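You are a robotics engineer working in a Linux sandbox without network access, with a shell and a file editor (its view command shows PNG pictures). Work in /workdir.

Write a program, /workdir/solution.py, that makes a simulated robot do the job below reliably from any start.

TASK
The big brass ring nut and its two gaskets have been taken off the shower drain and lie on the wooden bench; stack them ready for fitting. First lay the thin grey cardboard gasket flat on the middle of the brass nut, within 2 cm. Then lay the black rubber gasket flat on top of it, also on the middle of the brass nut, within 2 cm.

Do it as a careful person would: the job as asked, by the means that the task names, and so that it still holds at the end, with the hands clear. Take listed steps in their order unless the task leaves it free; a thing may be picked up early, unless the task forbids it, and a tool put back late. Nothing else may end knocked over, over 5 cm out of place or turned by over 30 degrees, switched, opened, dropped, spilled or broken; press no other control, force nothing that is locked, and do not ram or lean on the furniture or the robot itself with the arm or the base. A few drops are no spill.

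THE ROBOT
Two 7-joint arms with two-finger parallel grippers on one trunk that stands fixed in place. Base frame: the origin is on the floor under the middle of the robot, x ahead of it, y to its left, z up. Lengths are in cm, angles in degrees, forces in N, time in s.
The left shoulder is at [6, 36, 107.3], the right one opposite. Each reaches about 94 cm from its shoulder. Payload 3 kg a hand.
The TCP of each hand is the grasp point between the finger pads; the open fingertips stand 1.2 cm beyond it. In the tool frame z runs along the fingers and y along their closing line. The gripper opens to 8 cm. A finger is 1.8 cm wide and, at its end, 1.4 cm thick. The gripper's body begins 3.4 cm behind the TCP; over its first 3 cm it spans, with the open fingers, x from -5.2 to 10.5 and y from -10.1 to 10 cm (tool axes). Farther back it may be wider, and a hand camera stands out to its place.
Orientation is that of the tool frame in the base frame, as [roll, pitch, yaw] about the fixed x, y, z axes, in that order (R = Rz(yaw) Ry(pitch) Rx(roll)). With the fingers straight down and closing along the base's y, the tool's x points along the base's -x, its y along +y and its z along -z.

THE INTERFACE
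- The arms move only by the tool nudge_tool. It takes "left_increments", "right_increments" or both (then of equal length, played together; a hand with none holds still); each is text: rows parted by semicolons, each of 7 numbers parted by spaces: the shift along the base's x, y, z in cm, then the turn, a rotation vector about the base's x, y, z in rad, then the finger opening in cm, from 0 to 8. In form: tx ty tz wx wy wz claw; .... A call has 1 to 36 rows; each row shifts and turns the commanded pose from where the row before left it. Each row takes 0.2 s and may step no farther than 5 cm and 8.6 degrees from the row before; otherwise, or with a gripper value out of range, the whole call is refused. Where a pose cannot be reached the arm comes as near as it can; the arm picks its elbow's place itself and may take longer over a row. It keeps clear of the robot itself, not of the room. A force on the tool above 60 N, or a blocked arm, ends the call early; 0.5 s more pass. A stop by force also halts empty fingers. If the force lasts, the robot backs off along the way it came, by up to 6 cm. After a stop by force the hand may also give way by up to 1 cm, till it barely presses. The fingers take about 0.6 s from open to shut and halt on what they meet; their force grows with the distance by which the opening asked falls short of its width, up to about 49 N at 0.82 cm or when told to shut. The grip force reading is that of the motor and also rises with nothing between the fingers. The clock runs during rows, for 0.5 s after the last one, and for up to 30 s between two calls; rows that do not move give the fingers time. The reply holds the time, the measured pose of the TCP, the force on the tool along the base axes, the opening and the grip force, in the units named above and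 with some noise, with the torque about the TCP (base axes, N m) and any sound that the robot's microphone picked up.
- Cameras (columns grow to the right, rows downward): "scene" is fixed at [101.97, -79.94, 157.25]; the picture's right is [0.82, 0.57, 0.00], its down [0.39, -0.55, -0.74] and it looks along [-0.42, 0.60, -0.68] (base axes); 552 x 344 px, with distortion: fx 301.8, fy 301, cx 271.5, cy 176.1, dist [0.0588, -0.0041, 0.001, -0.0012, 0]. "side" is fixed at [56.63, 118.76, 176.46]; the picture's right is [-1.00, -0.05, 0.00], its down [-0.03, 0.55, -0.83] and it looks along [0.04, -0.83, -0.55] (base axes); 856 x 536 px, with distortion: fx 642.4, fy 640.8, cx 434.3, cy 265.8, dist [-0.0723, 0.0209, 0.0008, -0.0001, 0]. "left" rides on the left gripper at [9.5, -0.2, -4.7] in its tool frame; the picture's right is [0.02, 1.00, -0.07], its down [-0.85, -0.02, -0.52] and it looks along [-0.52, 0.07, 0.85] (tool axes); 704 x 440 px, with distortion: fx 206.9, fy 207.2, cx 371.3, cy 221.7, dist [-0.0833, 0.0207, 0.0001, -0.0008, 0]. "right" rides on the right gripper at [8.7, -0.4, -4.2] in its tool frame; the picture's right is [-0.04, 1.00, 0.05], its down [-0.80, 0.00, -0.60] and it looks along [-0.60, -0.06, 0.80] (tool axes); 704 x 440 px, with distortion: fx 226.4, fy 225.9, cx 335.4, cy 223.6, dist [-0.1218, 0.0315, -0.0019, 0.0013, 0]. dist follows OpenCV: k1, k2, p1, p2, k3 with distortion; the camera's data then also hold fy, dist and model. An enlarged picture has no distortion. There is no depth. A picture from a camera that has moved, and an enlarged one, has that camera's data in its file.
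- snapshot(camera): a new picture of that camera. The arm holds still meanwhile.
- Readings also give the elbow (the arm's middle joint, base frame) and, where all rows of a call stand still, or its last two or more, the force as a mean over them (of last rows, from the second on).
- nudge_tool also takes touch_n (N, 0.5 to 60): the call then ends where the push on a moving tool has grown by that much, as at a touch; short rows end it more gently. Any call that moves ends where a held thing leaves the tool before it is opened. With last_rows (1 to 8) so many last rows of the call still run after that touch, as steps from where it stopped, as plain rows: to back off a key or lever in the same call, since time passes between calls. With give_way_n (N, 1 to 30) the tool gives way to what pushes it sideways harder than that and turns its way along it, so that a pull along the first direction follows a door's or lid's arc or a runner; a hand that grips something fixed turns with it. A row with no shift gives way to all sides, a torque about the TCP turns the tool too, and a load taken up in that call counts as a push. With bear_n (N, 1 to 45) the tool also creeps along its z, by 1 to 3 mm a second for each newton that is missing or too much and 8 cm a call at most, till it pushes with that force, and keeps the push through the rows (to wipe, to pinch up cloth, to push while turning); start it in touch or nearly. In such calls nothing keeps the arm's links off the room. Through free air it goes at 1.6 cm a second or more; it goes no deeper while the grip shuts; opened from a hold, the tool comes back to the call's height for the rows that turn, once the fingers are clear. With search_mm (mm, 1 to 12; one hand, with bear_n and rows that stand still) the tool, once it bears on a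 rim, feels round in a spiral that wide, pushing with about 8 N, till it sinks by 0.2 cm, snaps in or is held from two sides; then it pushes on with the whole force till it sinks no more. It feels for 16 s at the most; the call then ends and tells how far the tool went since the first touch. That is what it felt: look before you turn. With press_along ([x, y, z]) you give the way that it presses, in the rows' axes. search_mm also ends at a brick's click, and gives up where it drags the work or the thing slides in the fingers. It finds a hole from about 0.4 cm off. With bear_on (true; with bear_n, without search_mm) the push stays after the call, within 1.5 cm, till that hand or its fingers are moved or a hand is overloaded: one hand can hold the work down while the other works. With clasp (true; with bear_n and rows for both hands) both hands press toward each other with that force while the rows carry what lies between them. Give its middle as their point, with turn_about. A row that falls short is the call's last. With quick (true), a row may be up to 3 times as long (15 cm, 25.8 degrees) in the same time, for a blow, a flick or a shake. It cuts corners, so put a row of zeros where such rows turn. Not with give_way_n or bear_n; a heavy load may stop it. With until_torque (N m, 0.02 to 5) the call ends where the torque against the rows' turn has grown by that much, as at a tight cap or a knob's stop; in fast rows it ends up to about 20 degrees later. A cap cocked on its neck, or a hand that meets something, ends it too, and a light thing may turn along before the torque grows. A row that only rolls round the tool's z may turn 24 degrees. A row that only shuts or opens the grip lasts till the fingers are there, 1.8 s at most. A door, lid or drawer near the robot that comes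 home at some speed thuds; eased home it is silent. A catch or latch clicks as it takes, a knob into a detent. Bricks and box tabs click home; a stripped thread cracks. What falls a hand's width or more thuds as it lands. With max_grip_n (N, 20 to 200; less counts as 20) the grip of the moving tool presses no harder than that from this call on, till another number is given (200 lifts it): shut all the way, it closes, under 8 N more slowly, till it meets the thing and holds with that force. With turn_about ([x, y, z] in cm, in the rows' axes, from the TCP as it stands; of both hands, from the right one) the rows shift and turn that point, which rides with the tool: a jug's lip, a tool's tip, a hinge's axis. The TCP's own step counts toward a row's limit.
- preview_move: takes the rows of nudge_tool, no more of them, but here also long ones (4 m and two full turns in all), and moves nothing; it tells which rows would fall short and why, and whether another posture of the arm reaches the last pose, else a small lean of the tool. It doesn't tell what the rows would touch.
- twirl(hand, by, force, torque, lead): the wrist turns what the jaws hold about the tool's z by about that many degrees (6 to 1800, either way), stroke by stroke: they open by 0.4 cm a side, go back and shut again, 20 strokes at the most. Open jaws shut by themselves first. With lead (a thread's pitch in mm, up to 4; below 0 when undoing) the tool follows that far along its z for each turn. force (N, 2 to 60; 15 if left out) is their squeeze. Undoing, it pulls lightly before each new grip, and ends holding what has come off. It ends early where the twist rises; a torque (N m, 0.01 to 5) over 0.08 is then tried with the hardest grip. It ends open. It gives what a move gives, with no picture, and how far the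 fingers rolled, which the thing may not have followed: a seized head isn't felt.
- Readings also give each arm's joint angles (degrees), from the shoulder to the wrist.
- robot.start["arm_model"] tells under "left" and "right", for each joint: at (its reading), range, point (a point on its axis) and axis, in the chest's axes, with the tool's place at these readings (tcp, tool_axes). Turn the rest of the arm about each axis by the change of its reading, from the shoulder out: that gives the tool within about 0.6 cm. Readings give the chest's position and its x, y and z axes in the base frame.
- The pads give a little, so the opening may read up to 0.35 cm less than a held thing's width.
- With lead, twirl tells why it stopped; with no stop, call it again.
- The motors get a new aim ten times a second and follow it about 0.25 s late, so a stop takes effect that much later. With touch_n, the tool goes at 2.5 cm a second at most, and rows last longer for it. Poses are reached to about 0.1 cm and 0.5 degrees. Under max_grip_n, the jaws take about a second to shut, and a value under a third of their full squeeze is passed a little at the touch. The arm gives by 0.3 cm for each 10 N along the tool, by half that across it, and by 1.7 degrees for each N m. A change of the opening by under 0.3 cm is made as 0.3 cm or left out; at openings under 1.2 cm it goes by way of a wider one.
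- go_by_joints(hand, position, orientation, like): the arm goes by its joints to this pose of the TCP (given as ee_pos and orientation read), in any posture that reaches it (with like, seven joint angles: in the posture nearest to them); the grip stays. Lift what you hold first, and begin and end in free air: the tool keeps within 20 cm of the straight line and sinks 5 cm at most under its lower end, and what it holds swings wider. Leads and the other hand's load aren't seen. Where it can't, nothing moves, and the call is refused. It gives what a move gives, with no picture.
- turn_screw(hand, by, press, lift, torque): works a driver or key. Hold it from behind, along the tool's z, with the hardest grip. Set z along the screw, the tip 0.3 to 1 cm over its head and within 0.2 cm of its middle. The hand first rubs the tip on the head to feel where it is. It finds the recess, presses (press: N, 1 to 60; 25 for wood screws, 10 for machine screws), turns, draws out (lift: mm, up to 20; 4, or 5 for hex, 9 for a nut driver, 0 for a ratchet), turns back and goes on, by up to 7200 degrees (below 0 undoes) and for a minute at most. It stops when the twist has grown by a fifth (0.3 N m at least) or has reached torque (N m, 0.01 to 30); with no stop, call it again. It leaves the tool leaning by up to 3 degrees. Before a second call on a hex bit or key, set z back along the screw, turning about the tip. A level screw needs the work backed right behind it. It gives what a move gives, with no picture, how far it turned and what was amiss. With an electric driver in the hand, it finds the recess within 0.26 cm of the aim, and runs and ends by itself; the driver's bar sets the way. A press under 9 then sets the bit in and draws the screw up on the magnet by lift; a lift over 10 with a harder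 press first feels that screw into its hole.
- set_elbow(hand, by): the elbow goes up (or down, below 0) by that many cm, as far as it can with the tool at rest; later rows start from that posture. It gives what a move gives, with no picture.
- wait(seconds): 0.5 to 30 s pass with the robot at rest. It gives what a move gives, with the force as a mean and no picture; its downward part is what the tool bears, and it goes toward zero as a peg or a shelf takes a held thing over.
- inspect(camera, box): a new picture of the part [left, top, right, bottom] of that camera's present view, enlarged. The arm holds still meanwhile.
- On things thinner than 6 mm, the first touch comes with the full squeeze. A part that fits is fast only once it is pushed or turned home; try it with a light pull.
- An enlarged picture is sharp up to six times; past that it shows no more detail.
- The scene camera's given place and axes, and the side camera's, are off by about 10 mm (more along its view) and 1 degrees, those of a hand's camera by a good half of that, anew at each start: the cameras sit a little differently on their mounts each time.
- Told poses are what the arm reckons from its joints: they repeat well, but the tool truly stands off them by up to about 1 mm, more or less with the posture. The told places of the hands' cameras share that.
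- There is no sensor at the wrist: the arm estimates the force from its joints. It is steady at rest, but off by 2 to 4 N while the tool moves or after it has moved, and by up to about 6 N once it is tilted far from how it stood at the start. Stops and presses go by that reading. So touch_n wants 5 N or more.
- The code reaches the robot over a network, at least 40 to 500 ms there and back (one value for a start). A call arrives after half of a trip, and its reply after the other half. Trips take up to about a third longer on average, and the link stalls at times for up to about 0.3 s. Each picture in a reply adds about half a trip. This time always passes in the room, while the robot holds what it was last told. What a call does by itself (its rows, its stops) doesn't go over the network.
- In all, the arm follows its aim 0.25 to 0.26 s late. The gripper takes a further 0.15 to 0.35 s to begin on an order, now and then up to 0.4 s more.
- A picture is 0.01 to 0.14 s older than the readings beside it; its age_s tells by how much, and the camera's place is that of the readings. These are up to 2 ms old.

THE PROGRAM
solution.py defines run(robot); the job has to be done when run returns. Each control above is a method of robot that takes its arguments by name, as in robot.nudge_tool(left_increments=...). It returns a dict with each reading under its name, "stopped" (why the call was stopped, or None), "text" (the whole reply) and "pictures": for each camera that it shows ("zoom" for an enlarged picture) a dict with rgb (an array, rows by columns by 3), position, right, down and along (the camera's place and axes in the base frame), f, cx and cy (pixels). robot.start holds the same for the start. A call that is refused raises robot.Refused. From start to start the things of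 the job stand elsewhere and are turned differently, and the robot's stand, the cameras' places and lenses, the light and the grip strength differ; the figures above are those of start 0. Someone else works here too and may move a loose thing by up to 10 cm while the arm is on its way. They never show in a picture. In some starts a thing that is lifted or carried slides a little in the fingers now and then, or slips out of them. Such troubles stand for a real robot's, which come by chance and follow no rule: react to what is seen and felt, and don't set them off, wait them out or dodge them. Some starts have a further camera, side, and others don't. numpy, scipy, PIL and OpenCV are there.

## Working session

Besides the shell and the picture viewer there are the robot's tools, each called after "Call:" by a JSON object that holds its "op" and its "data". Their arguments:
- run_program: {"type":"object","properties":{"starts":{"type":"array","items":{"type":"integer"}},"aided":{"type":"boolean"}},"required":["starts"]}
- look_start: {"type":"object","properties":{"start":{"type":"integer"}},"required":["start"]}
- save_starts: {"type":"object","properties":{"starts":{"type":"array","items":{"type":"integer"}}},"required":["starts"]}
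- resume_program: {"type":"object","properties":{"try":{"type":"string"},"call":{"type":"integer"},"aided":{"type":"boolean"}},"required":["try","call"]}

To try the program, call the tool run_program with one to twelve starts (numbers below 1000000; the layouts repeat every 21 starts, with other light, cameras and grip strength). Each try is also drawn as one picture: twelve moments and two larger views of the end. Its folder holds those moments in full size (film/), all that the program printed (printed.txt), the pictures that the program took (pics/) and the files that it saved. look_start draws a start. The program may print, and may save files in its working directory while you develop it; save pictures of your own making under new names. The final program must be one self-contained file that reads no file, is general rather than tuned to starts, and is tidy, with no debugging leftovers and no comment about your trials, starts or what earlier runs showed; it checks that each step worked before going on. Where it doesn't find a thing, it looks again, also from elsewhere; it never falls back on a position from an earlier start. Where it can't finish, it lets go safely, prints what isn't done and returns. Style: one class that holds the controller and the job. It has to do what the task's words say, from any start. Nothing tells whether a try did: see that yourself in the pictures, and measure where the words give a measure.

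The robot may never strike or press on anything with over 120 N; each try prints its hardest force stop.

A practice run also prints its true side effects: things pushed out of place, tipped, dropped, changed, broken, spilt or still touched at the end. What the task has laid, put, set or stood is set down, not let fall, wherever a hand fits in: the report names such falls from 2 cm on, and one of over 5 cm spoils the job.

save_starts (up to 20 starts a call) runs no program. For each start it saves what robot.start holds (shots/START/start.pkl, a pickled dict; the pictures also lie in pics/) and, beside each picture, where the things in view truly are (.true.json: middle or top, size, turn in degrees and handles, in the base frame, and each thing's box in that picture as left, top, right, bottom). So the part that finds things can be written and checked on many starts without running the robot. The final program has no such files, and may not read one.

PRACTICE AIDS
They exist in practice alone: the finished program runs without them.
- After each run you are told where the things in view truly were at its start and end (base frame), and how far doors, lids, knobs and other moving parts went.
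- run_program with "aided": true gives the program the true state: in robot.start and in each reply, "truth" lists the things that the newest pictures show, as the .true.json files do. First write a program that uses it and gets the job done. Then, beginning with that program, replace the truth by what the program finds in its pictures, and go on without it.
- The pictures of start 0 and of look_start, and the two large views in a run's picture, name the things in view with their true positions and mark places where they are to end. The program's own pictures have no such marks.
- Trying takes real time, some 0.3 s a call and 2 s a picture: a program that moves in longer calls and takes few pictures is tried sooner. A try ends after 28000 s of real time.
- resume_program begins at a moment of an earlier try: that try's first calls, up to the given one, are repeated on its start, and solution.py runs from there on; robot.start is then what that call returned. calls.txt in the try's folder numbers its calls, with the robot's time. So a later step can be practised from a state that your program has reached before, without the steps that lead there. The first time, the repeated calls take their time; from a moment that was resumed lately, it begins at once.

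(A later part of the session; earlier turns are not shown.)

View /workdir/runs/027_start127/film.png

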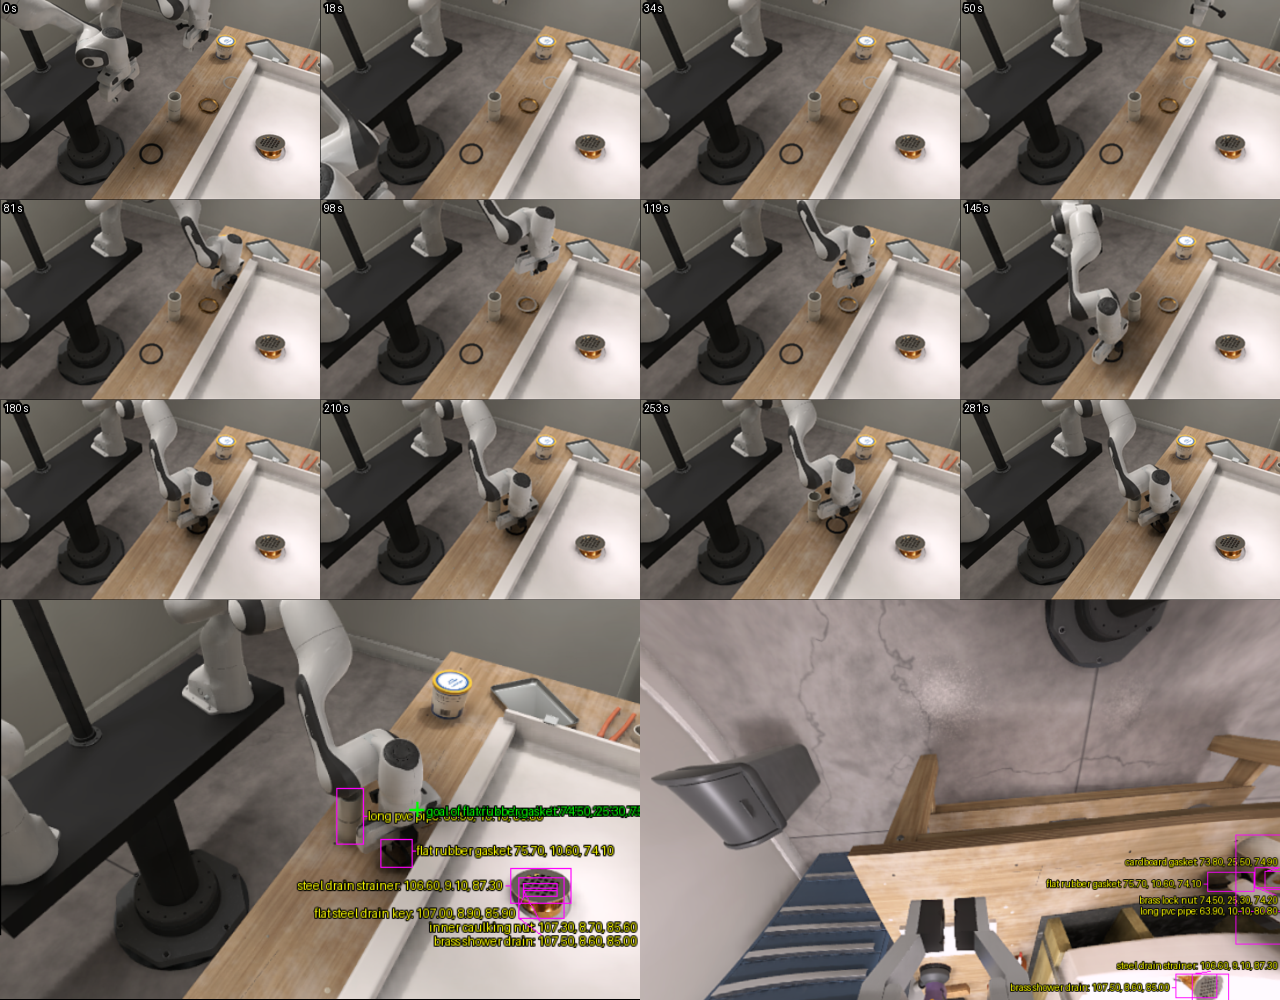

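```bash
cd /workdir; ls; ls runs 2>/dev/null | tail -5; wc -l dev/part1.py dev/part2.py
```

```text
dev
pics
runs
shots
solution.py
start0
027_start2
027_start20
027_start26
027_start3
027_start5
  429 dev/part1.py
  502 dev/part2.py
  931 total
```

```bash
cd /workdir; cat dev/part1.py
```

```text
"""Stack the cardboard gasket and then the rubber gasket on the middle of the brass nut.

The hand cameras survey the bench, which gives the rings, the things in the way and the
cameras' own errors. The cardboard gasket is pinched by its wall. The rubber one would droop
in that grip, so the fingers spread inside it. Each is carried low round the obstacles and set
down on the nut. After every step the robot looks again and acts on what it sees.
Lengths are in cm and angles in degrees; a hand's pose is (x, y, z, yaw), fingers down.
"""
import itertools

import cv2
import numpy as np
from numpy.linalg import norm
from scipy import ndimage, optimize, sparse
from scipy.sparse.csgraph import dijkstra
from scipy.spatial.transform import Rotation

NUT, CARD, RUBBER = RINGS = "brass nut", "cardboard gasket", "rubber gasket"
BELOW = {CARD: [NUT], RUBBER: [NUT, CARD]}
HANDS = {"left": 1, "right": -1}

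# The three rings share one outer radius, which is measured; their shapes are given in that unit.
USUAL_RADIUS = 5.35
WALL, MIDLINE = 0.215, 0.89
THICKNESS = {NUT: 0.243, CARD: 0.028, RUBBER: 0.06}
PROFILE = {NUT: [(0.78, 1.0, 0.0), (0.78, 1.0, 0.05), (0.78, 0.92, 0.12), (0.78, 0.89, 0.18), (0.78, 0.86, 0.243)],
           CARD: [(0.785, 1.0, 0.26)]}  # inner radius, outer radius and height of slices through the stack

# The robot: shoulder, wrist, fingertips, and the hand's outline as boxes (x from, x to, half y).
SHOULDER = np.array([6.0, 36.0, 107.3])
WRIST_BACK, WRIST_UP, WRIST_REACH = 8.8, 20.7, (23.5, 70.3)
WRIST_TURN = (-186, 96)  # of the left hand against its arm; the right one is the mirror image
TIP, FINGER = 1.2, 1.5
OUTLINE = [(-2.0, 2.0, 10.3), (-3.3, 3.3, 8.0), (-5.4, 11.2, 2.5)]
OVERHANG = 1.3  # of the shower tray, over the back of the free strip of bench

# Heights of the fingertips over the bench, and over whatever a carried gasket passes.
SURVEY_HEIGHT, TRAVEL_HEIGHT, CHECK_HEIGHT, HOVER_HEIGHT = 27.0, 21.0, 13.0, 6.5
CLEARANCE = 1.6

PINCH_OPENING = 2.4
CENTRED, ALLOWED = 1.1, 1.7  # distances of a gasket from the middle of the nut
NUDGE_RANGE = {CARD: 5.0, RUBBER: 4.2}
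ASTRAY = 4.4  # distance of the nut from where it lay at first
MAX_STEPS, MAX_NUDGES = 60, 6
FURTHER_LOOKS = (0, 23, 47, 72)
PIXEL, SPOKES = 0.2, 48

# The planner's states: a hand and where it grips (either wall or the inside), its yaw, and a grid of places.
INSIDE = 0
GRIPS = list(itertools.product(HANDS, (1, INSIDE, -1)))
BY_WALL = np.array([side != INSIDE for _, side in GRIPS])
YAWS = np.arange(-255, 256, 15)
GRID = 1.5


# ---------------------------------------------------------------- geometry

def unit(angle):
    return np.stack([np.cos(np.radians(angle)), np.sin(np.radians(angle))], -1)


def bearing(vector):
    return np.degrees(np.arctan2(vector[..., 1], vector[..., 0]))


def ramp(value, zero, one):
    return np.clip((value - zero) / (one - zero), 0, 1)


def plane(xs, ys, z):
    return np.stack(np.broadcast_arrays(xs[:, None], ys[None, :], z), -1)


def quantile(stack, share):
    """Quantile over the first axis, leaving out NaN."""
    stack = np.sort(stack, 0)
    rank = np.maximum(np.isfinite(stack).sum(0) - 1, 0) * share
    return np.take_along_axis(stack, rank.round().astype(int)[None], 0)[0]


def circle(points):
    """Middle and radius of the level circle through the points."""
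    xy = points[:, :2]
    middle = np.linalg.lstsq(np.c_[2 * xy, np.ones(len(xy))], (xy ** 2).sum(1), rcond=None)[0][:2]
    return middle, norm(xy - middle, axis=1).mean()


def on_strip(strip, xy, margin=0.0):
    ahead, front, back = strip
    return (xy @ ahead > front + margin) & (xy @ ahead < back - margin)


def fingers_down(yaw):
    return Rotation.from_euler("xyz", [180, 0, 180 + yaw], degrees=True)


def from_shoulder(hand, xy):
    return xy - SHOULDER[:2] * (1, HANDS[hand])


def wrist_yaw(hand, xy, yaw):
    """The same heading, counted so that the wrist gets there without passing its stop."""
    middle = bearing(from_shoulder(hand, xy)) + HANDS[hand] * np.mean(WRIST_TURN)
    return middle + (yaw - middle + 180) % 360 - 180


def within_reach(hand, pose):
    """The pose, moved toward or away from the shoulder as far as the arm needs."""
    rise = pose[2] + WRIST_UP - SHOULDER[2]
    least, most = WRIST_BACK + np.sqrt(np.maximum(np.square(WRIST_REACH) - rise ** 2, 400))
    arm = from_shoulder(hand, np.array(pose[:2]))
    return np.r_[pose[:2] + arm * (np.clip(norm(arm), least, most) / norm(arm) - 1), pose[2:]]


# ---------------------------------------------------------------- cameras

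def camera_axes(pic):
    return np.array([pic["right"], pic["down"], pic["along"]])


def corrected(pic, offset):
    """The picture with its camera shifted and turned by an offset in the camera's own axes."""
    right, down, along = Rotation.from_rotvec(offset[3:]).as_matrix().T @ camera_axes(pic)
    return dict(pic, position=pic["position"] + offset[:3] @ camera_axes(pic), right=right, down=down, along=along)


def project(pic, points):
    """Pixels of base-frame points; far outside the picture for what is not ahead of the camera."""
    ray = points - pic["position"]
    depth = ray @ pic["along"]
    ahead = depth > 0.35 * norm(ray, axis=-1)
    depth = np.where(ahead, depth, np.inf)
    x, y = ray @ pic["right"] / depth, ray @ pic["down"] / depth
    k1, k2, p1, p2, k3 = pic.get("dist", np.zeros(5))
    r2 = x * x + y * y
    k = 1 + r2 * (k1 + r2 * (k2 + r2 * k3))
    u = pic["cx"] + pic["f"] * (x * k + 2 * p1 * x * y + p2 * (r2 + 2 * x * x))
    v = pic["cy"] + pic.get("fy", pic["f"]) * (y * k + p1 * (r2 + 2 * y * y) + 2 * p2 * x * y)
    return np.where(ahead[..., None], np.stack([u, v], -1).clip(-5e3, 5e3), -9e3).astype(np.float32)


def on_plane(pic, rays, point, normal=(0, 0, 1)):
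    """Where rays, given in the camera's axes, meet a plane."""
    rays = rays @ camera_axes(pic)
    return pic["position"] + rays * ((point - pic["position"]) @ normal / (rays @ normal))[:, None]


def hand_mask(pic, tcp, tool, width):
    """1 where the hand's own fingers and body leave its camera's view clear."""
    clear = np.ones(pic["rgb"].shape[:2], np.uint8)
    finger = ((-0.6, 1.9), (2.0, 1.9), (-0.6, -3.4), (3.6, -3.4))
    parts = [[(x, side * (width / 2 + y), z) for x in (-1.5, 1.5) for y, z in finger] for side in (-1, 1)]
    parts.append(list(itertools.product((-5, 2), range(-8, 9, 2), (-2.9, -4.5))))
    for part in parts:
        corners = project(pic, tcp + tool.apply(part))
        corners = corners[corners[:, 0] > -8e3]
        if len(corners) > 2:
            cv2.fillConvexPoly(clear, cv2.convexHull(corners.astype(np.int32)), 0)
    return clear


def colours(pic, points):
    """Colours at a 2-D array of points, and which of the points the camera sees at all."""
    uv = project(pic, points)
    return cv2.remap(pic["rgb"], uv, None, cv2.INTER_LINEAR), cv2.remap(pic["clear"], uv, None, cv2.INTER_NEAREST) > 0


def wood_colour(rgb, seen):
    """The bench is by far the largest yellowish surface."""
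    pixels = (rgb[seen] if seen.any() else rgb[0])[::7].astype(float)
    yellow = pixels[:, :2].mean(1) - pixels[:, 2]
    return np.median(pixels[yellow >= min(0.7 * np.percentile(yellow, 90), yellow.max())], 0)


def against(rgb, ground):
    """How much bluer and how much darker colours are than the ground, as log ratios."""
    ratio = np.log((rgb + np.float32(8)) / (np.float32(ground) + 8))
    return ratio[..., 2] - (ratio[..., 0] + ratio[..., 1]) / 2, -ratio[..., 0]


def not_wood(rgb, wood):
    blue, dark = against(rgb, wood)
    return np.maximum(ramp(blue, 0.06, 0.2), ramp(dark, 0.5, 0.9))


# ---------------------------------------------------------------- finding the rings

def ring_evidence(rgb, seen, wood):
    """For each ring, how much every pixel of a top view looks like it."""
    blue, dark = against(rgb, wood)
    bare = seen & (abs(blue) < 0.2) & (dark < 0.6)
    ground = cv2.medianBlur(np.where(bare[..., None], rgb, np.uint8(wood)), 35)
    blue, dark = against(cv2.GaussianBlur(rgb, (0, 0), 0.7), ground)
    return {NUT: seen * ramp(blue, -0.05, -0.28),
            CARD: seen * ramp(blue, 0.03, 0.19) * ramp(dark, 0.65, 0.4),
            RUBBER: seen * ramp(blue, -0.15, 0.05) * ramp(dark, 0.4, 0.85)}


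def trace_wall(evidence, seen, middle, radius):
    """Points along the middle of a ring's wall near a guessed circle, in pixels of the top view."""
    angle = np.linspace(0, 360, SPOKES, endpoint=False)
    waves = np.c_[np.ones(SPOKES), unit(angle), unit(2 * angle)]
    across = np.linspace(-0.42, 0.42, 43) * radius
    guess = np.full(SPOKES, radius)
    for _ in range(3):
        spokes = np.moveaxis(middle + (guess[:, None] + across)[..., None] * unit(angle)[:, None], -1, 0)
        cut = ndimage.map_coordinates(evidence, spokes, order=1)
        visible = ndimage.map_coordinates(seen, spokes[..., 8:-8], order=0).all(1)
        peak = cut[:, 10:-10].max(1)
        mass = np.maximum(cut - 0.4 * peak[:, None], 0) + 1e-9
        found = guess + mass @ across / mass.sum(1)
        good = visible & (peak > 0.35) & (cut[:, [0, -1]].max(1) < 0.7 * peak)
        if good.sum() < 0.35 * SPOKES:
            return np.empty((0, 2))
        guess = waves @ optimize.least_squares(lambda c: np.r_[(waves @ c - found)[good], 0.5 * c[3:]],
                                               [radius, 0, 0, 0, 0], loss="soft_l1").x
    return (middle + found[:, None] * unit(angle))[good & (abs(found - guess) < 0.12 * radius)]


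def sight_rings(pic, z, radii, strip=None):
    """Note in the picture the wood's colour and, for each ring, a score and the rays to its wall."""
    eye = pic["position"]
    reach = min(55, 14 + 1.3 * (eye[2] - z))
    span = np.arange(-reach, reach, PIXEL)
    ground = plane(eye[0] + span, eye[1] + span, z)
    rgb, seen = colours(pic, ground)
    if strip:
        seen &= on_strip(strip, ground[..., :2], 0.3)
    wood, sights = wood_colour(rgb, seen), {}
    blue = seen * against(cv2.GaussianBlur(rgb, (0, 0), 0.7), wood)[0]
    filled = cv2.blur(seen * not_wood(rgb, wood), (27, 27))
    for kind, evidence in ring_evidence(rgb, seen, wood).items():
        peaks = []
        for radius in radii / PIXEL:
            size = int(1.35 * radius)
            r = np.hypot(*np.mgrid[-size:size + 1, -size:size + 1]) / radius
            wall, inside, outside = abs(r - MIDLINE) < WALL / 2, abs(r - 0.5) < 0.12, abs(r - 1.24) < 0.1
            template = wall / wall.sum() - 0.8 * inside / inside.sum() - 0.5 * outside / outside.sum()
            score = cv2.filter2D(evidence, -1, template, borderType=cv2.BORDER_CONSTANT) * (1 - 0.4 * filled)
            peaks.append((score.max(), np.unravel_index(score.argmax(), score.shape), radius))
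        score, middle, radius = max(peaks)
        if kind != NUT:  # a gasket's even hue parts it from its shadow
            wall = (middle + MIDLINE * radius * unit(np.arange(0, 360, 5))).T
            hue = np.percentile(ndimage.map_coordinates(blue, wall, order=0), 75)
            evidence = evidence * ramp(blue, hue - 0.2, hue - 0.05)
        line = trace_wall(evidence, seen, np.array(middle), MIDLINE * radius) if score > 0.3 else []
        if len(line) > 0.35 * SPOKES:
            rays = np.c_[span[0] + PIXEL * line, np.full(len(line), z - eye[2])]
            sights[kind] = (score, rays @ camera_axes(pic).T)
    return dict(pic, wood=wood, sights=sights)


def agree(views, heights):
    """The bench height at which the sightings agree best, and there each ring's place and witnesses."""
    best = (0, np.mean(heights), {})
    for z in heights:
        total, found = 0, {}
        for kind in RINGS:
            pics = [pic for pic in views if kind in pic["sights"]]
            if not pics:
                continue
            circles = [circle(on_plane(pic, pic["sights"][kind][1], [0, 0, z])) for pic in pics]
            middles, radii = map(np.array, zip(*circles))
            weight = [pic["sights"][kind][0] for pic in pics] * np.exp(-(radii / MIDLINE - USUAL_RADIUS) ** 2 / 3)
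            apart = norm(middles[:, None] - middles, axis=2)
            support = np.exp(-apart ** 2 / 12) @ weight
            k = support.argmax()
            if support[k] > 0.9:
                total += support[k]
                found[kind] = (middles[k], [pic for pic, gap in zip(pics, apart[k]) if gap < 3.5])
        if total > best[0]:
            best = (total, z, found)
    return best[1:]


def adjust(z, found):
    """Bench height, ring radius, ring places and hand camera offsets that fit all the sightings."""
    def split(v):
        return v[0], v[1], dict(zip(found, v[14:].reshape(-1, 2))), dict(zip(HANDS, v[2:14].reshape(2, 6)))

    def errors(v):
        bench, radius, places, offsets = split(v)
        out = [v[2:14] / np.tile([0.5, 0.5, 0.5, 0.01, 0.01, 0.01], 2), [(radius - USUAL_RADIUS) / 0.5]]
        for kind, (_, pics) in found.items():
            midline, spread = (0.85, 0.6) if kind == NUT else (MIDLINE, 0.15)
            level = [0, 0, bench + 0.55 * THICKNESS[kind] * radius]
            for pic in pics:
                wall = on_plane(corrected(pic, offsets[pic["hand"]]), pic["sights"][kind][1], level)
                out.append((norm(wall[:, :2] - places[kind], axis=1) - midline * radius) / spread)
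        return np.concatenate(out)

    first = np.concatenate([[z, USUAL_RADIUS], np.zeros(12)] + [place for place, _ in found.values()])
    return split(optimize.least_squares(errors, first, loss="soft_l1", x_scale="jac").x)


def fit_gasket(pic, rays, z, radius):
    """Middle, slope and height of a gasket on or just over the bench; None if the rays do not fit one."""
    def errors(v, stiffness):
        wall = on_plane(pic, rays, v[:3], np.r_[-v[3:], 1])
        return np.r_[norm(wall - v[:3], axis=1) - MIDLINE * radius, stiffness * v[3:]]

    # Two tilts of a circle look alike; a level fit first leads to the flatter one.
    v = np.r_[circle(on_plane(pic, rays, [0, 0, z]))[0], z, 0, 0]
    v = optimize.least_squares(errors, v, args=[30]).x
    v = optimize.least_squares(errors, v, args=[0.7], loss="soft_l1", f_scale=0.1, x_scale=[1, 1, 1, 0.1, 0.1]).x
    if np.median(abs(errors(v, 0))) < 0.15 and -1 < v[2] - z < 3.2 and norm(v[3:]) < 0.6:
        return v[:2], norm(v[3:]), v[2] - z
    return None


def match_covered(pic, kind, guess, z, radius):
    """Score and place of a ring of the stack near a guess, from what the gaskets above it leave visible."""
    eye, span, rim = pic["position"], np.arange(-80, 81) * PIXEL, 60 if kind == NUT else 72
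    for _ in range(2):
        rgb, seen = colours(pic, plane(guess[0] + span, guess[1] + span, z))
        evidence = ring_evidence(rgb, seen, pic["wood"])
        cover = sum(evidence[above] for above in RINGS[RINGS.index(kind) + 1:]).clip(0, 1)
        votes = evidence[kind] - seen * (1 - evidence[kind]) * (1 - cv2.dilate(cover, None))
        shape = np.zeros(votes.shape, bool)
        for inner, outer, height in radius * np.array(PROFILE[kind]):
            shrink = 1 - height / (eye[2] - z)
            r = norm(plane(span, span, 0)[..., :2] * shrink + (guess - eye[:2]) * (shrink - 1), axis=2)
            shape |= (r > inner) & (r < outer)
        score = cv2.filter2D(votes, -1, shape / shape.sum(), borderType=cv2.BORDER_CONSTANT)[rim:-rim, rim:-rim]
        guess = guess + span[rim + np.array(np.unravel_index(score.argmax(), score.shape))]
    return score.max(), guess


# ---------------------------------------------------------------- mapping the bench

def bench_edges(views, z, places):
    """The free strip of bench round the rings: the direction across it, its front and its back."""
    ground = plane(np.mean(places, 0)[0] + np.arange(-42, 42, 0.5), np.arange(-50, 50, 0.5), z)
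    foreign = []
    for pic in views:
        rgb, seen = colours(pic, ground)
        foreign.append(np.where(seen, not_wood(rgb, pic["wood"]), np.nan))
    foreign = quantile(foreign, 0.3)
    xy, foreign = ground[np.isfinite(foreign), :2], foreign[np.isfinite(foreign)]
    depth, options = np.arange(-50, 175, 0.5), []
    for ahead in unit(np.arange(-14, 14.1, 0.5)):
        bins, rings = np.searchsorted(depth, xy @ ahead - 0.25), places @ ahead
        count = np.bincount(bins, minlength=len(depth))
        mean = np.where(count > 40, np.bincount(bins, foreign, len(depth)) / np.maximum(count, 1), 1)
        step = ndimage.gaussian_filter1d(mean, 1.5, order=1)
        front = np.where((depth < rings.min()) & (depth > rings.min() - 38), -step, -1)
        back = np.where((depth > rings.max() + 3) & (depth < rings.max() + 38), step, -1)
        options.append((front.max() + back.max(), ahead, depth[front.argmax()], depth[back.argmax()]))
    return max(options, key=lambda option: option[0])[1:]


def level_circles(views, xs, ys, z, radii):
    """Circles at height z that the views agree on: how whole, how unlike wood inside, middle, radius."""
    level, pixel = plane(xs, ys, z), xs[1] - xs[0]
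    edges = np.zeros(level.shape[:2], np.complex64)
    weights, foreign = np.zeros((2, len(xs), len(ys)))
    for pic in views:
        height = pic["position"][2] - z
        near = abs(ys - pic["position"][1]) < 2.2 * height
        if near.sum() > 9:
            rgb, seen = colours(pic, level[:, near])
            gx, gy = np.gradient(cv2.GaussianBlur(np.log(rgb.mean(2, np.float32) + 8), (0, 0), 0.8))
            steep = height / norm(level[:, near] - pic["position"], axis=2)
            weight = cv2.erode(np.uint8(seen), None, iterations=3) * steep ** 3
            edges[:, near] += weight * (gx + 1j * gy) ** 2 / (gx * gx + gy * gy + 0.013 ** 2)
            foreign[:, near] += weight * not_wood(rgb, pic["wood"])
            weights[:, near] += weight
    edges /= weights + 0.03
    foreign = cv2.blur(foreign / (weights + 1e-4), (13, 13))
    u, v = np.mgrid[-30:31, -30:31] * pixel
    score = 0
    for radius in radii:
        rim = np.exp(-(np.hypot(u, v) - radius) ** 2 / 0.07)
        rim = rim / rim.sum() * np.exp(2j * np.arctan2(v, u))
        score = np.maximum(score, sum(cv2.filter2D(part(edges), -1, part(rim)) for part in (np.real, np.imag)))
    angle = np.arange(0, 360, 4)
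    for i, j in np.argwhere((score > 0.25) & (score == ndimage.maximum_filter(score, 21))):
        rims = np.moveaxis((i, j) + radii[:, None, None] / pixel * unit(angle), -1, 0)
        rims = (ndimage.map_coordinates(edges, rims, order=1) * np.exp(-2j * np.radians(angle))).real
        whole = np.percentile(ndimage.uniform_filter1d(rims, 6, mode="wrap"), 20, axis=1)
        if whole.max() > 0:
            yield whole.max(), foreign[i, j], level[i, j, :2], radii[whole > 0.6 * whole.max()].max()


def solid_columns(views, xs, ys, z, strip):
    """Discs round the places where something upright hides the wood behind it in most views."""
    xy, pixel = plane(xs, ys, 0)[..., :2], xs[1] - xs[0]

    def blueness(pic, height):
        rgb, seen = colours(pic, plane(xs, ys, z + height))
        return np.where(seen, against(rgb, pic["wood"])[0], np.nan)

    ground, excess = np.nan_to_num(quantile([blueness(pic, 0) for pic in views], 0.3), nan=1), []
    for pic, height in itertools.product(views, (2, 4, 6, 8)):
        eye = pic["position"]
        behind = eye[:2] + (xy - eye[:2]) / (1 - height / (eye[2] - z))
        behind = ndimage.map_coordinates(ground, np.moveaxis(behind - xy[0, 0], -1, 0) / pixel, order=1, cval=1)
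        excess.append(np.where(abs(behind) < 0.14, blueness(pic, height) - behind, np.nan))
    solid = on_strip(strip, xy) & (quantile(excess, 0.4) > 0.07) & (ground > 0.05) & (np.isfinite(excess).sum(0) > 6)
    labels, count = ndimage.label(ndimage.binary_opening(ndimage.binary_closing(solid), iterations=3))
    return [cv2.minEnclosingCircle(np.float32(xy[labels == k + 1])) for k in range(count)]


def standing_things(views, z, strip, rings):
    """What stands on the strip, as (middle, radius, height, room for a handle that cannot be seen)."""
    ahead, front, back = strip
    ys = np.arange(-84, 88, 0.25)
    corners = [(depth - y * ahead[1]) / ahead[0] for depth in (front, back) for y in ys[[0, -1]]]
    xs, things = np.arange(min(corners) - 3, max(corners) + 3, 0.25), []

    def is_new(middle, radius):
        return all(norm(middle - thing[0]) > thing[1] + radius for thing in things)

    rims = [(*rim, height) for height in np.arange(7, 18.5, 0.6)
            for rim in level_circles(views, xs, ys, z + height, np.arange(2.2, 6.9, 0.25))]
    for whole, filled, middle, radius, height in sorted(rims, key=lambda rim: -rim[0]):
        if whole > 0.55 and filled > 0.85 and on_strip(strip, middle) and is_new(middle, radius - 1):
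            things.append((middle, radius + (radius > 4), height + 1, 0))
    for middle, radius in solid_columns(views, xs[::2], ys[::2], z, strip):
        if is_new(np.array(middle), 1):
            things.append((np.array(middle), radius + 1, TRAVEL_HEIGHT - 3, 0))
    # Of a clear vessel only the foot shows well.
    for whole, _, middle, radius in level_circles(views, xs, ys, z + 0.2, np.arange(3.8, 6.2, 0.2)):
        alone = is_new(middle, radius) and norm(rings - middle, axis=1).min() > 11
        if whole > 0.19 and on_strip(strip, middle, 3) and alone:
            things.append((middle, 1.25 * radius, TRAVEL_HEIGHT - 3, 4))
    return things
```

```bash
cd /workdir; sed -n 1,330p dev/part2.py
```

```text
# ---------------------------------------------------------------- route finding

def caution(room, ample):
    """A cost that rises steeply as the room shrinks from ample to none."""
    return 150 * ramp(room, ample, 0) ** 6


def cheapest_route(carry, take, rest, goals):
    """First leg of the cheapest way to a goal cell, as (grip, yaw, row, column) indices.

    carry is the cost of each held state for a cm of travel, take that of starting in it and
    rest that of setting the gasket down from it, or of picking it up again with it.
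    """
    held = np.arange(carry.size).reshape(carry.shape)
    lying = carry.size + np.arange(goals.size).reshape(goals.shape)
    source = carry.size + goals.size
    links = [(source, held, take), (held, lying, rest)]
    for step in itertools.product((-1, 0, 1), repeat=3):
        if step > (0, 0, 0):
            a, b = ((..., *[slice(max(0, way * s), n + min(0, way * s)) for s, n in zip(step, carry.shape[1:])])
                    for way in (-1, 1))
            links.append((held[a], held[b], (carry[a] + carry[b]) / 2 * GRID * norm(np.multiply(step, (3, 1, 1)))))
    tail, head, cost = np.hstack([np.reshape(np.broadcast_arrays(*link), (3, -1)) for link in links])
    usable = np.isfinite(cost)
    graph = sparse.csr_matrix((cost[usable], (np.int32(tail[usable]), np.int32(head[usable]))), (source + 1,) * 2)
    total, previous = dijkstra(graph, directed=False, indices=source, return_predecessors=True)
    ends = lying[goals & np.isfinite(total[lying])]
    if not ends.size:
        return None
    nodes = [ends[total[ends].argmin()]]
    while previous[nodes[-1]] != source:
        nodes.append(previous[nodes[-1]])
    return np.unravel_index(list(itertools.takewhile(lambda node: node < carry.size, nodes[::-1])), carry.shape)


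class GasketStacker:
    """Drives the two arms and does the job."""

    def __init__(self, robot):
        self.robot, self.readings = robot, robot.start
        self.claw = dict.fromkeys(HANDS, 0.5)
        self.camera_offsets = dict.fromkeys(HANDS, np.zeros(6))
        # The bench's height as the cameras see it (at first a mere guess) and as the fingers feel it.
        self.bench, self.felt_bench = min(self.pose(hand)[2] for hand in HANDS) - 22, None
        self.radius, self.strip, self.things, self.map_is_good = USUAL_RADIUS, None, [], False
        self.places, self.unseen, self.nut_home = {}, set(RINGS), None
        self.slopes = dict.fromkeys(RINGS, 0.0)
        self.nudges = dict.fromkeys(RINGS, 0)
        self.misses = np.zeros((len(GRIPS), len(YAWS)))  # extra cost of the ways of taking that have just failed
        self.last_moved = self.grip = None

    # ------------------------------------------------------------ controller

    def tool(self, hand):
        return Rotation.from_euler("xyz", self.readings[hand + "_orientation"], degrees=True)

    def pose(self, hand):
        tcp = np.array(self.readings[hand + "_ee_pos"])
        return np.r_[tcp, wrist_yaw(hand, tcp[:2], bearing(self.tool(hand).apply([-1, 0, 0])))]

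    def level(self, height):
        """The TCP's z when the fingertips are that high over the bench."""
        return (self.felt_bench or self.bench) + TIP + height

    def bore(self):
        """The opening at which the backs of the fingers meet the inside of a ring."""
        return 2 * ((1 - WALL) * self.radius - FINGER)

    def holds(self):
        hand, side = self.grip
        width = self.readings[hand + "_width"]
        if side == INSIDE:
            return self.bore() - 0.5 < width < self.claw[hand] - 0.2
        return self.readings[hand + "_grasp_force"] > 3 and abs(width - WALL * self.radius) < 0.3

    def move(self, hand, poses=(), step=4.5, claw=None, spread=0.0, still=0, **options):
        """Go through the poses by step cm a row, then rest for some rows. False if the move was stopped.

        The jaws go to the opening claw at once, and open by a further spread along the way.
        """
        path = np.array([self.pose(hand), *poses])
        gaps = np.diff(path, axis=0)
        times = np.r_[0, np.maximum(norm(gaps[:, :3], axis=1) / step, abs(gaps[:, 3]) / 7.5).cumsum()]
        ticks = np.linspace(0, times[-1], int(np.ceil(times[-1])) + 1)
        x, y, z, yaw = (np.diff(np.interp(ticks, times, column)) for column in path.T)
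        rows = np.c_[x, y, z, 0 * x, 0 * y, np.radians(yaw)]
        rows[:1, 3:5] = (fingers_down(path[0, 3]) * self.tool(hand).inv()).as_rotvec()[:2].clip(-0.04, 0.04)
        rows, self.claw[hand] = np.r_[rows, np.zeros((still, 6))], (claw or self.claw[hand]) + spread
        rows = np.c_[rows, np.linspace(self.claw[hand] - spread, self.claw[hand], len(rows))]
        rows = [" ".join(f"{value:.4f}" for value in row) for row in rows]
        for first in range(0, len(rows), 36):
            self.readings = self.robot.nudge_tool(**{hand + "_increments": ";".join(rows[first:first + 36])}, **options)
            if self.readings["stopped"]:
                return False
        return True

    def rise(self, hand, z, step=4.5):
        x, y, now, yaw = self.pose(hand)
        return now > z - 0.5 or self.move(hand, [within_reach(hand, (x, y, z, yaw))], step)

    def travel(self, hand, x, y, z, yaw, claw=None):
        """Take an empty hand to a pose above everything on the bench."""
        goal = within_reach(hand, (x, y, z, yaw))
        if abs(goal - self.pose(hand)).max() < 1 and claw in (None, self.claw[hand]):
            return
        for _ in range(3):
            if self.rise(hand, z) and self.move(hand, [goal], claw=claw):
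                return
        raise RuntimeError(f"the {hand} arm is blocked")

    def park(self, hand):
        self.travel(hand, 38, 62 * HANDS[hand], self.bench + TIP + SURVEY_HEIGHT, 0)

    def go_over(self, hand, xy, yaw, height, claw):
        for other in set(HANDS) - {hand}:
            self.park(other)
        self.travel(hand, *xy, self.level(height), yaw, claw)

    def descend(self, hand, xy, yaw, height):
        """Go down through what should be free air; a touch on the way shows that the map is wrong."""
        free = self.move(hand, [(*xy, self.level(height), yaw)], step=0.5, touch_n=10)
        self.map_is_good &= free
        return free and norm(self.pose(hand)[:2] - xy) < 0.5

    def picture(self, hand, sizes=range(-1, 4), strip=None):
        """A new picture from the hand's camera, searched for rings of about the expected size."""
        pic = dict(self.robot.snapshot(camera=hand)["pictures"][hand], hand=hand)
        pic.update({key: np.array(pic[key], float) for key in ("position", "right", "down", "along")})
        pic = corrected(dict(pic, rgb=np.ascontiguousarray(pic["rgb"], np.uint8)), self.camera_offsets[hand])
        pic["clear"] = hand_mask(pic, self.pose(hand)[:3], self.tool(hand), self.readings[hand + "_width"])
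        return sight_rings(pic, self.bench, self.radius * 1.06 ** np.array(sizes), strip)

    # ------------------------------------------------------------ looking

    def viewpoints(self, sideways=(11, 35, 59)):
        """Hand, place and yaw for looks across the strip, from its front and from its back."""
        ahead, front, back = self.strip
        return [(hand, np.array([(depth - HANDS[hand] * y * ahead[1]) / ahead[0], HANDS[hand] * y]), HANDS[hand] * yaw)
                for hand in ("right", "left")
                for depth, yaw, row in ((front + 12, 0, sideways), (back - 13, -170, sideways[::-1])) for y in row]

    def tour(self, viewpoints):
        views = []
        for hand, xy, yaw in viewpoints:
            self.go_over(hand, xy, yaw, SURVEY_HEIGHT, 0.5)
            views.append(self.picture(hand, range(-2, 3)))
        return views

    def find_bench(self):
        """Look from well above the hands' first places till a ring gives the bench's height."""
        z, views = max(self.pose(hand)[2] for hand in HANDS) + 8, []
        for x, y in ((48, 28), (58, 18), (42, 45), (60, 55)):
            for hand, side in HANDS.items():
                self.travel(hand, x, side * y, z, 0)
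                views.append(self.picture(hand, range(-5, 6)))
            bench, found = agree(views, self.bench + np.arange(-16, 12, 0.5))
            if found:
                self.bench, self.radius, places, _ = adjust(bench, found)
                self.strip = bench_edges(views, self.bench, np.array([*places.values()]))
                return views
        raise RuntimeError("no ring is in sight")

    def survey(self):
        """Find the three rings, calibrate the hand cameras on them and map the bench."""
        views, found = self.find_bench(), {}
        for viewpoints in (self.viewpoints(), self.viewpoints(FURTHER_LOOKS)):
            views += self.tour(viewpoints)
            bench, found = agree(views, self.bench + np.arange(-6, 6, 0.5))
            if len(found) == len(RINGS):
                self.bench, self.radius, self.places, self.camera_offsets = adjust(bench, found)
                self.unseen, self.nut_home = set(), self.places[NUT]
                return self.map_bench([corrected(pic, self.camera_offsets[pic["hand"]]) for pic in views])
        raise RuntimeError("not found: " + ", ".join(kind for kind in RINGS if kind not in found))

    def map_bench(self, views):
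        rings = np.array([*self.places.values()])
        self.strip = bench_edges(views, self.bench, rings)
        self.things = standing_things(views, self.bench, self.strip, rings)
        self.map_is_good = True

    def observe(self, hand, wanted=(), held=None):
        """Take a picture and update the rings near the hand. True if none that was wanted is still unseen."""
        pic, seen, raised = self.picture(hand, strip=self.strip), set(), []
        eye, sights = pic["position"], pic["sights"]
        card_on_nut = self.places[CARD] - self.places[NUT]
        self.unseen.update(wanted)

        def near(xy):
            return norm(xy - eye[:2]) < 4 + 1.3 * (eye[2] - self.bench)

        def covered(xy):
            return all(norm(xy - self.places[ring]) < NUDGE_RANGE[RUBBER] for ring in (NUT, RUBBER))

        for kind in (RUBBER, CARD):
            expected = kind in sights and kind != held and (kind in self.unseen or near(self.places[kind]))
            fit = expected and fit_gasket(pic, sights[kind][1], self.bench, self.radius)
            if fit and near(fit[0]) and not (kind == CARD and covered(fit[0])):
                place, slope, height = fit
                if sights[kind][0] > 0.52 or (kind in self.unseen and norm(place - self.places[kind]) < 7):
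                    self.places[kind], self.slopes[kind] = place, slope
                    seen.add(kind)
                    raised += [place, self.places[NUT]] * bool(height > 0.8)
        if NUT in self.unseen or near(self.places[NUT]):
            guesses = [self.places[kind] for kind in (NUT, *seen)]
            if NUT in sights:
                guesses.append(circle(on_plane(pic, sights[NUT][1], [0, 0, self.bench + 0.7]))[0])
            matches = [match_covered(pic, NUT, guess, self.bench, self.radius) for guess in guesses if near(guess)]
            score, place = max(matches, key=lambda match: match[0], default=(-1, None))
            if score > 0.12 or (score > -0.1 and any(norm(place - hint) < 0.9 for hint in raised)):
                self.places[NUT] = place
                seen.add(NUT)
        if NUT in seen and CARD not in seen and held != CARD and covered(self.places[NUT] + card_on_nut):
            score, place = match_covered(pic, CARD, self.places[NUT] + card_on_nut, self.bench, self.radius)
            if score > -0.1 and covered(place):
                self.places[CARD] = place
                seen.add(CARD)
        self.unseen -= seen
        return not self.unseen

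    def confirm(self, hand, wanted):
        """See where the rings are: from where the hand is, or else from further and further off."""
        viewpoints = self.viewpoints() + self.viewpoints(FURTHER_LOOKS)
        self.observe(hand, wanted)
        while self.unseen:
            if not viewpoints:
                raise RuntimeError("no longer in sight: " + ", ".join(self.unseen))
            viewpoints.sort(key=lambda view: -abs(view[1][1] - self.places[min(self.unseen)][1]))
            hand, xy, yaw = viewpoints.pop()
            self.go_over(hand, xy, yaw, SURVEY_HEIGHT, 0.5)
            self.observe(hand)

    def apart(self, one, other=NUT):
        return norm(self.places[one] - self.places[other])

    def seat(self, kind):
        """Height of the face that a gasket is to lie on."""
        return self.radius * sum(THICKNESS[below] for below in BELOW[kind])

    def seated(self, kind, within):
        return not self.unseen & {NUT, kind} and self.apart(kind) < within and self.slopes[kind] < 0.16

    # ------------------------------------------------------------ planning

    def grip_point(self, middle, side, yaw, inward=0.0):
        return middle + side * (MIDLINE * self.radius - inward) * unit(yaw + 90)

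    def posture_costs(self, middles):
        """For each grip, yaw and place of a held ring: how awkward it is, and whether the hand hits a thing."""
        ahead, _, back = self.strip
        yaws = YAWS.reshape(-1, *[1] * (np.ndim(middles) - 1))
        tool_x, tool_y = unit(yaws + 180), unit(yaws + 90)
        rise = max(abs(self.level(height) + WRIST_UP - SHOULDER[2]) for height in (0, CHECK_HEIGHT))
        bulk = np.max([x * (tool_x @ ahead) + box[2] * abs(tool_y @ ahead) for box in OUTLINE for x in box[:2]], 0)
        costs, blocked = [], []
        for hand, side in GRIPS:
            tcp = self.grip_point(middles, side, yaws)
            arm = from_shoulder(hand, tcp)
            out, turn = norm(arm, axis=-1) - WRIST_BACK, HANDS[hand] * (yaws - bearing(arm))
            stretch, room = np.hypot(out, rise), back - OVERHANG - tcp @ ahead - bulk
            possible = ((out > WRIST_REACH[0]) & (stretch < WRIST_REACH[1]) & (room > 0)
                        & (turn > WRIST_TURN[0]) & (turn < WRIST_TURN[1]))
            hits = np.zeros(room.shape, bool)
            for middle, radius, _, handle in self.things:
                x, y = (((middle - tcp) * axis).sum(-1) for axis in (tool_x, tool_y))
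                gap = np.min([np.hypot(x - x.clip(x0, x1), y - y.clip(-half, half)) for x0, x1, half in OUTLINE], 0)
                hits |= gap - radius < 0.8
                room = np.minimum(room, gap - radius - handle)
            cost = caution(room, 6) + 2 * ramp(stretch, WRIST_REACH[1] - 3, WRIST_REACH[1])
            costs.append(np.where(possible, cost, np.inf))
            blocked.append(hits)
        return np.array(costs), np.array(blocked)

    def off_tray(self, xy, room=7.1):
        """The place, moved forward a little if it has less than that room to the back of the strip."""
        ahead, _, back = self.strip
        return xy - np.clip(xy @ ahead + room - back, 0, 1.5) * ahead

    def pinch_aim(self, kind):
        """Ring middle and opening for a pinch. Close to the tray the jaws stay back and draw the gasket out."""
        middle = self.off_tray(self.places[kind], 7.3)
        return middle, PINCH_OPENING + 2 * norm(middle - self.places[kind])

    def pinch_costs(self, kind):
        """Cost of each grip and yaw for a gasket as it lies: both fingers need bare bench to stand on."""
        ahead, front, _ = self.strip
        middle, opening = self.pinch_aim(kind)
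        cost, blocked = self.posture_costs(middle)
        overlaps = any(self.apart(kind, other) < 1.85 * self.radius for other in RINGS if other != kind)
        blocked[~BY_WALL] |= overlaps or opening > PINCH_OPENING
        span = np.linspace(-1, 1, 7) * (opening / 2 + 0.5)
        fingers = np.array([[self.grip_point(middle, side, YAWS, s) for _, side in GRIPS] for s in span])
        gap = np.min([abs(norm(fingers - self.places[other], axis=-1) - MIDLINE * self.radius)
                      for other in RINGS if other != kind], (0, 1)) - WALL * self.radius / 2 - 0.9
        footing = (fingers @ ahead).min(0) - front
        cost = 6 * cost + 60 * ramp(gap, 2, 0) + 600 * ramp(gap, 0.1, -0.6) + 200 * ramp(footing, 1.5, -4)
        return np.where(blocked | (gap < -0.6), np.inf, cost + self.misses)

    def plan(self, kind, aside):
        """Grip and route (the gasket's x and y, height to clear, yaw) to the nut, a hand-over or a free spot."""
        ahead, front, back = self.strip
        start, nut, radius = self.pinch_aim(kind)[0], self.off_tray(self.places[NUT]), self.radius
        along = np.array([-ahead[1], ahead[0]])
        rows = np.arange(min(0, (front - nut @ ahead) // GRID), max(1, (back - radius + 2 - nut @ ahead) / GRID))
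        columns = np.arange((min(0, (start - nut) @ along) - 30) // GRID, (max(0, (start - nut) @ along) + 30) / GRID)
        cells = nut + GRID * plane(rows, columns, 0)[..., :2] @ np.array([ahead, along])
        to_start, to_nut, to_other = (norm(cells - place, axis=2) for place in
                                      (start, nut, self.places[RUBBER if kind == CARD else CARD]))
        to_edge, to_rings = cells @ ahead - front, np.minimum(to_nut, to_other) - 2 * radius
        room = np.min([back - cells @ ahead + 3] + [norm(cells - t[0], axis=2) - t[1] for t in self.things], 0) - radius

        # A gasket can slip from the fingers, so it is kept low and away from the bench's edge.
        cost, blocked = self.posture_costs(cells)
        blocked |= room < 0.4
        carry = (1 + cost + 300 * blocked + caution(room, 4) + caution(to_edge, 11)
                 + 2 * (to_other < 2 * radius) + 2 * (to_nut < 2 * radius + 1))
        free = (to_edge > radius + 2) & (room > 3.5) & (to_rings > 3)
        goals = free if aside else to_nut < GRID / 2
        rest = np.where((free | goals) & ~blocked, 100 + 6 * cost, np.inf)
        if kind == CARD:
            carry[~BY_WALL] = np.inf
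        else:  # by its wall the limp gasket is only drawn to a free spot
            carry[BY_WALL] = np.where(blocked, np.inf, 5 * carry + 15 * np.maximum(4 - to_rings, 0))[BY_WALL]
            rest[BY_WALL] += np.where(free, 0, np.inf)
        if self.grip:
            take = np.full((len(GRIPS), len(YAWS)), np.inf)
            take[GRIPS.index(self.grip)] = 10 * abs(YAWS - self.pose(self.grip[0])[3])
        else:
            take = self.pinch_costs(kind)
        take = take[..., None, None] + np.where(to_start < to_start.min() + GRID / 2, 1 + 20 * to_start, np.inf)
```

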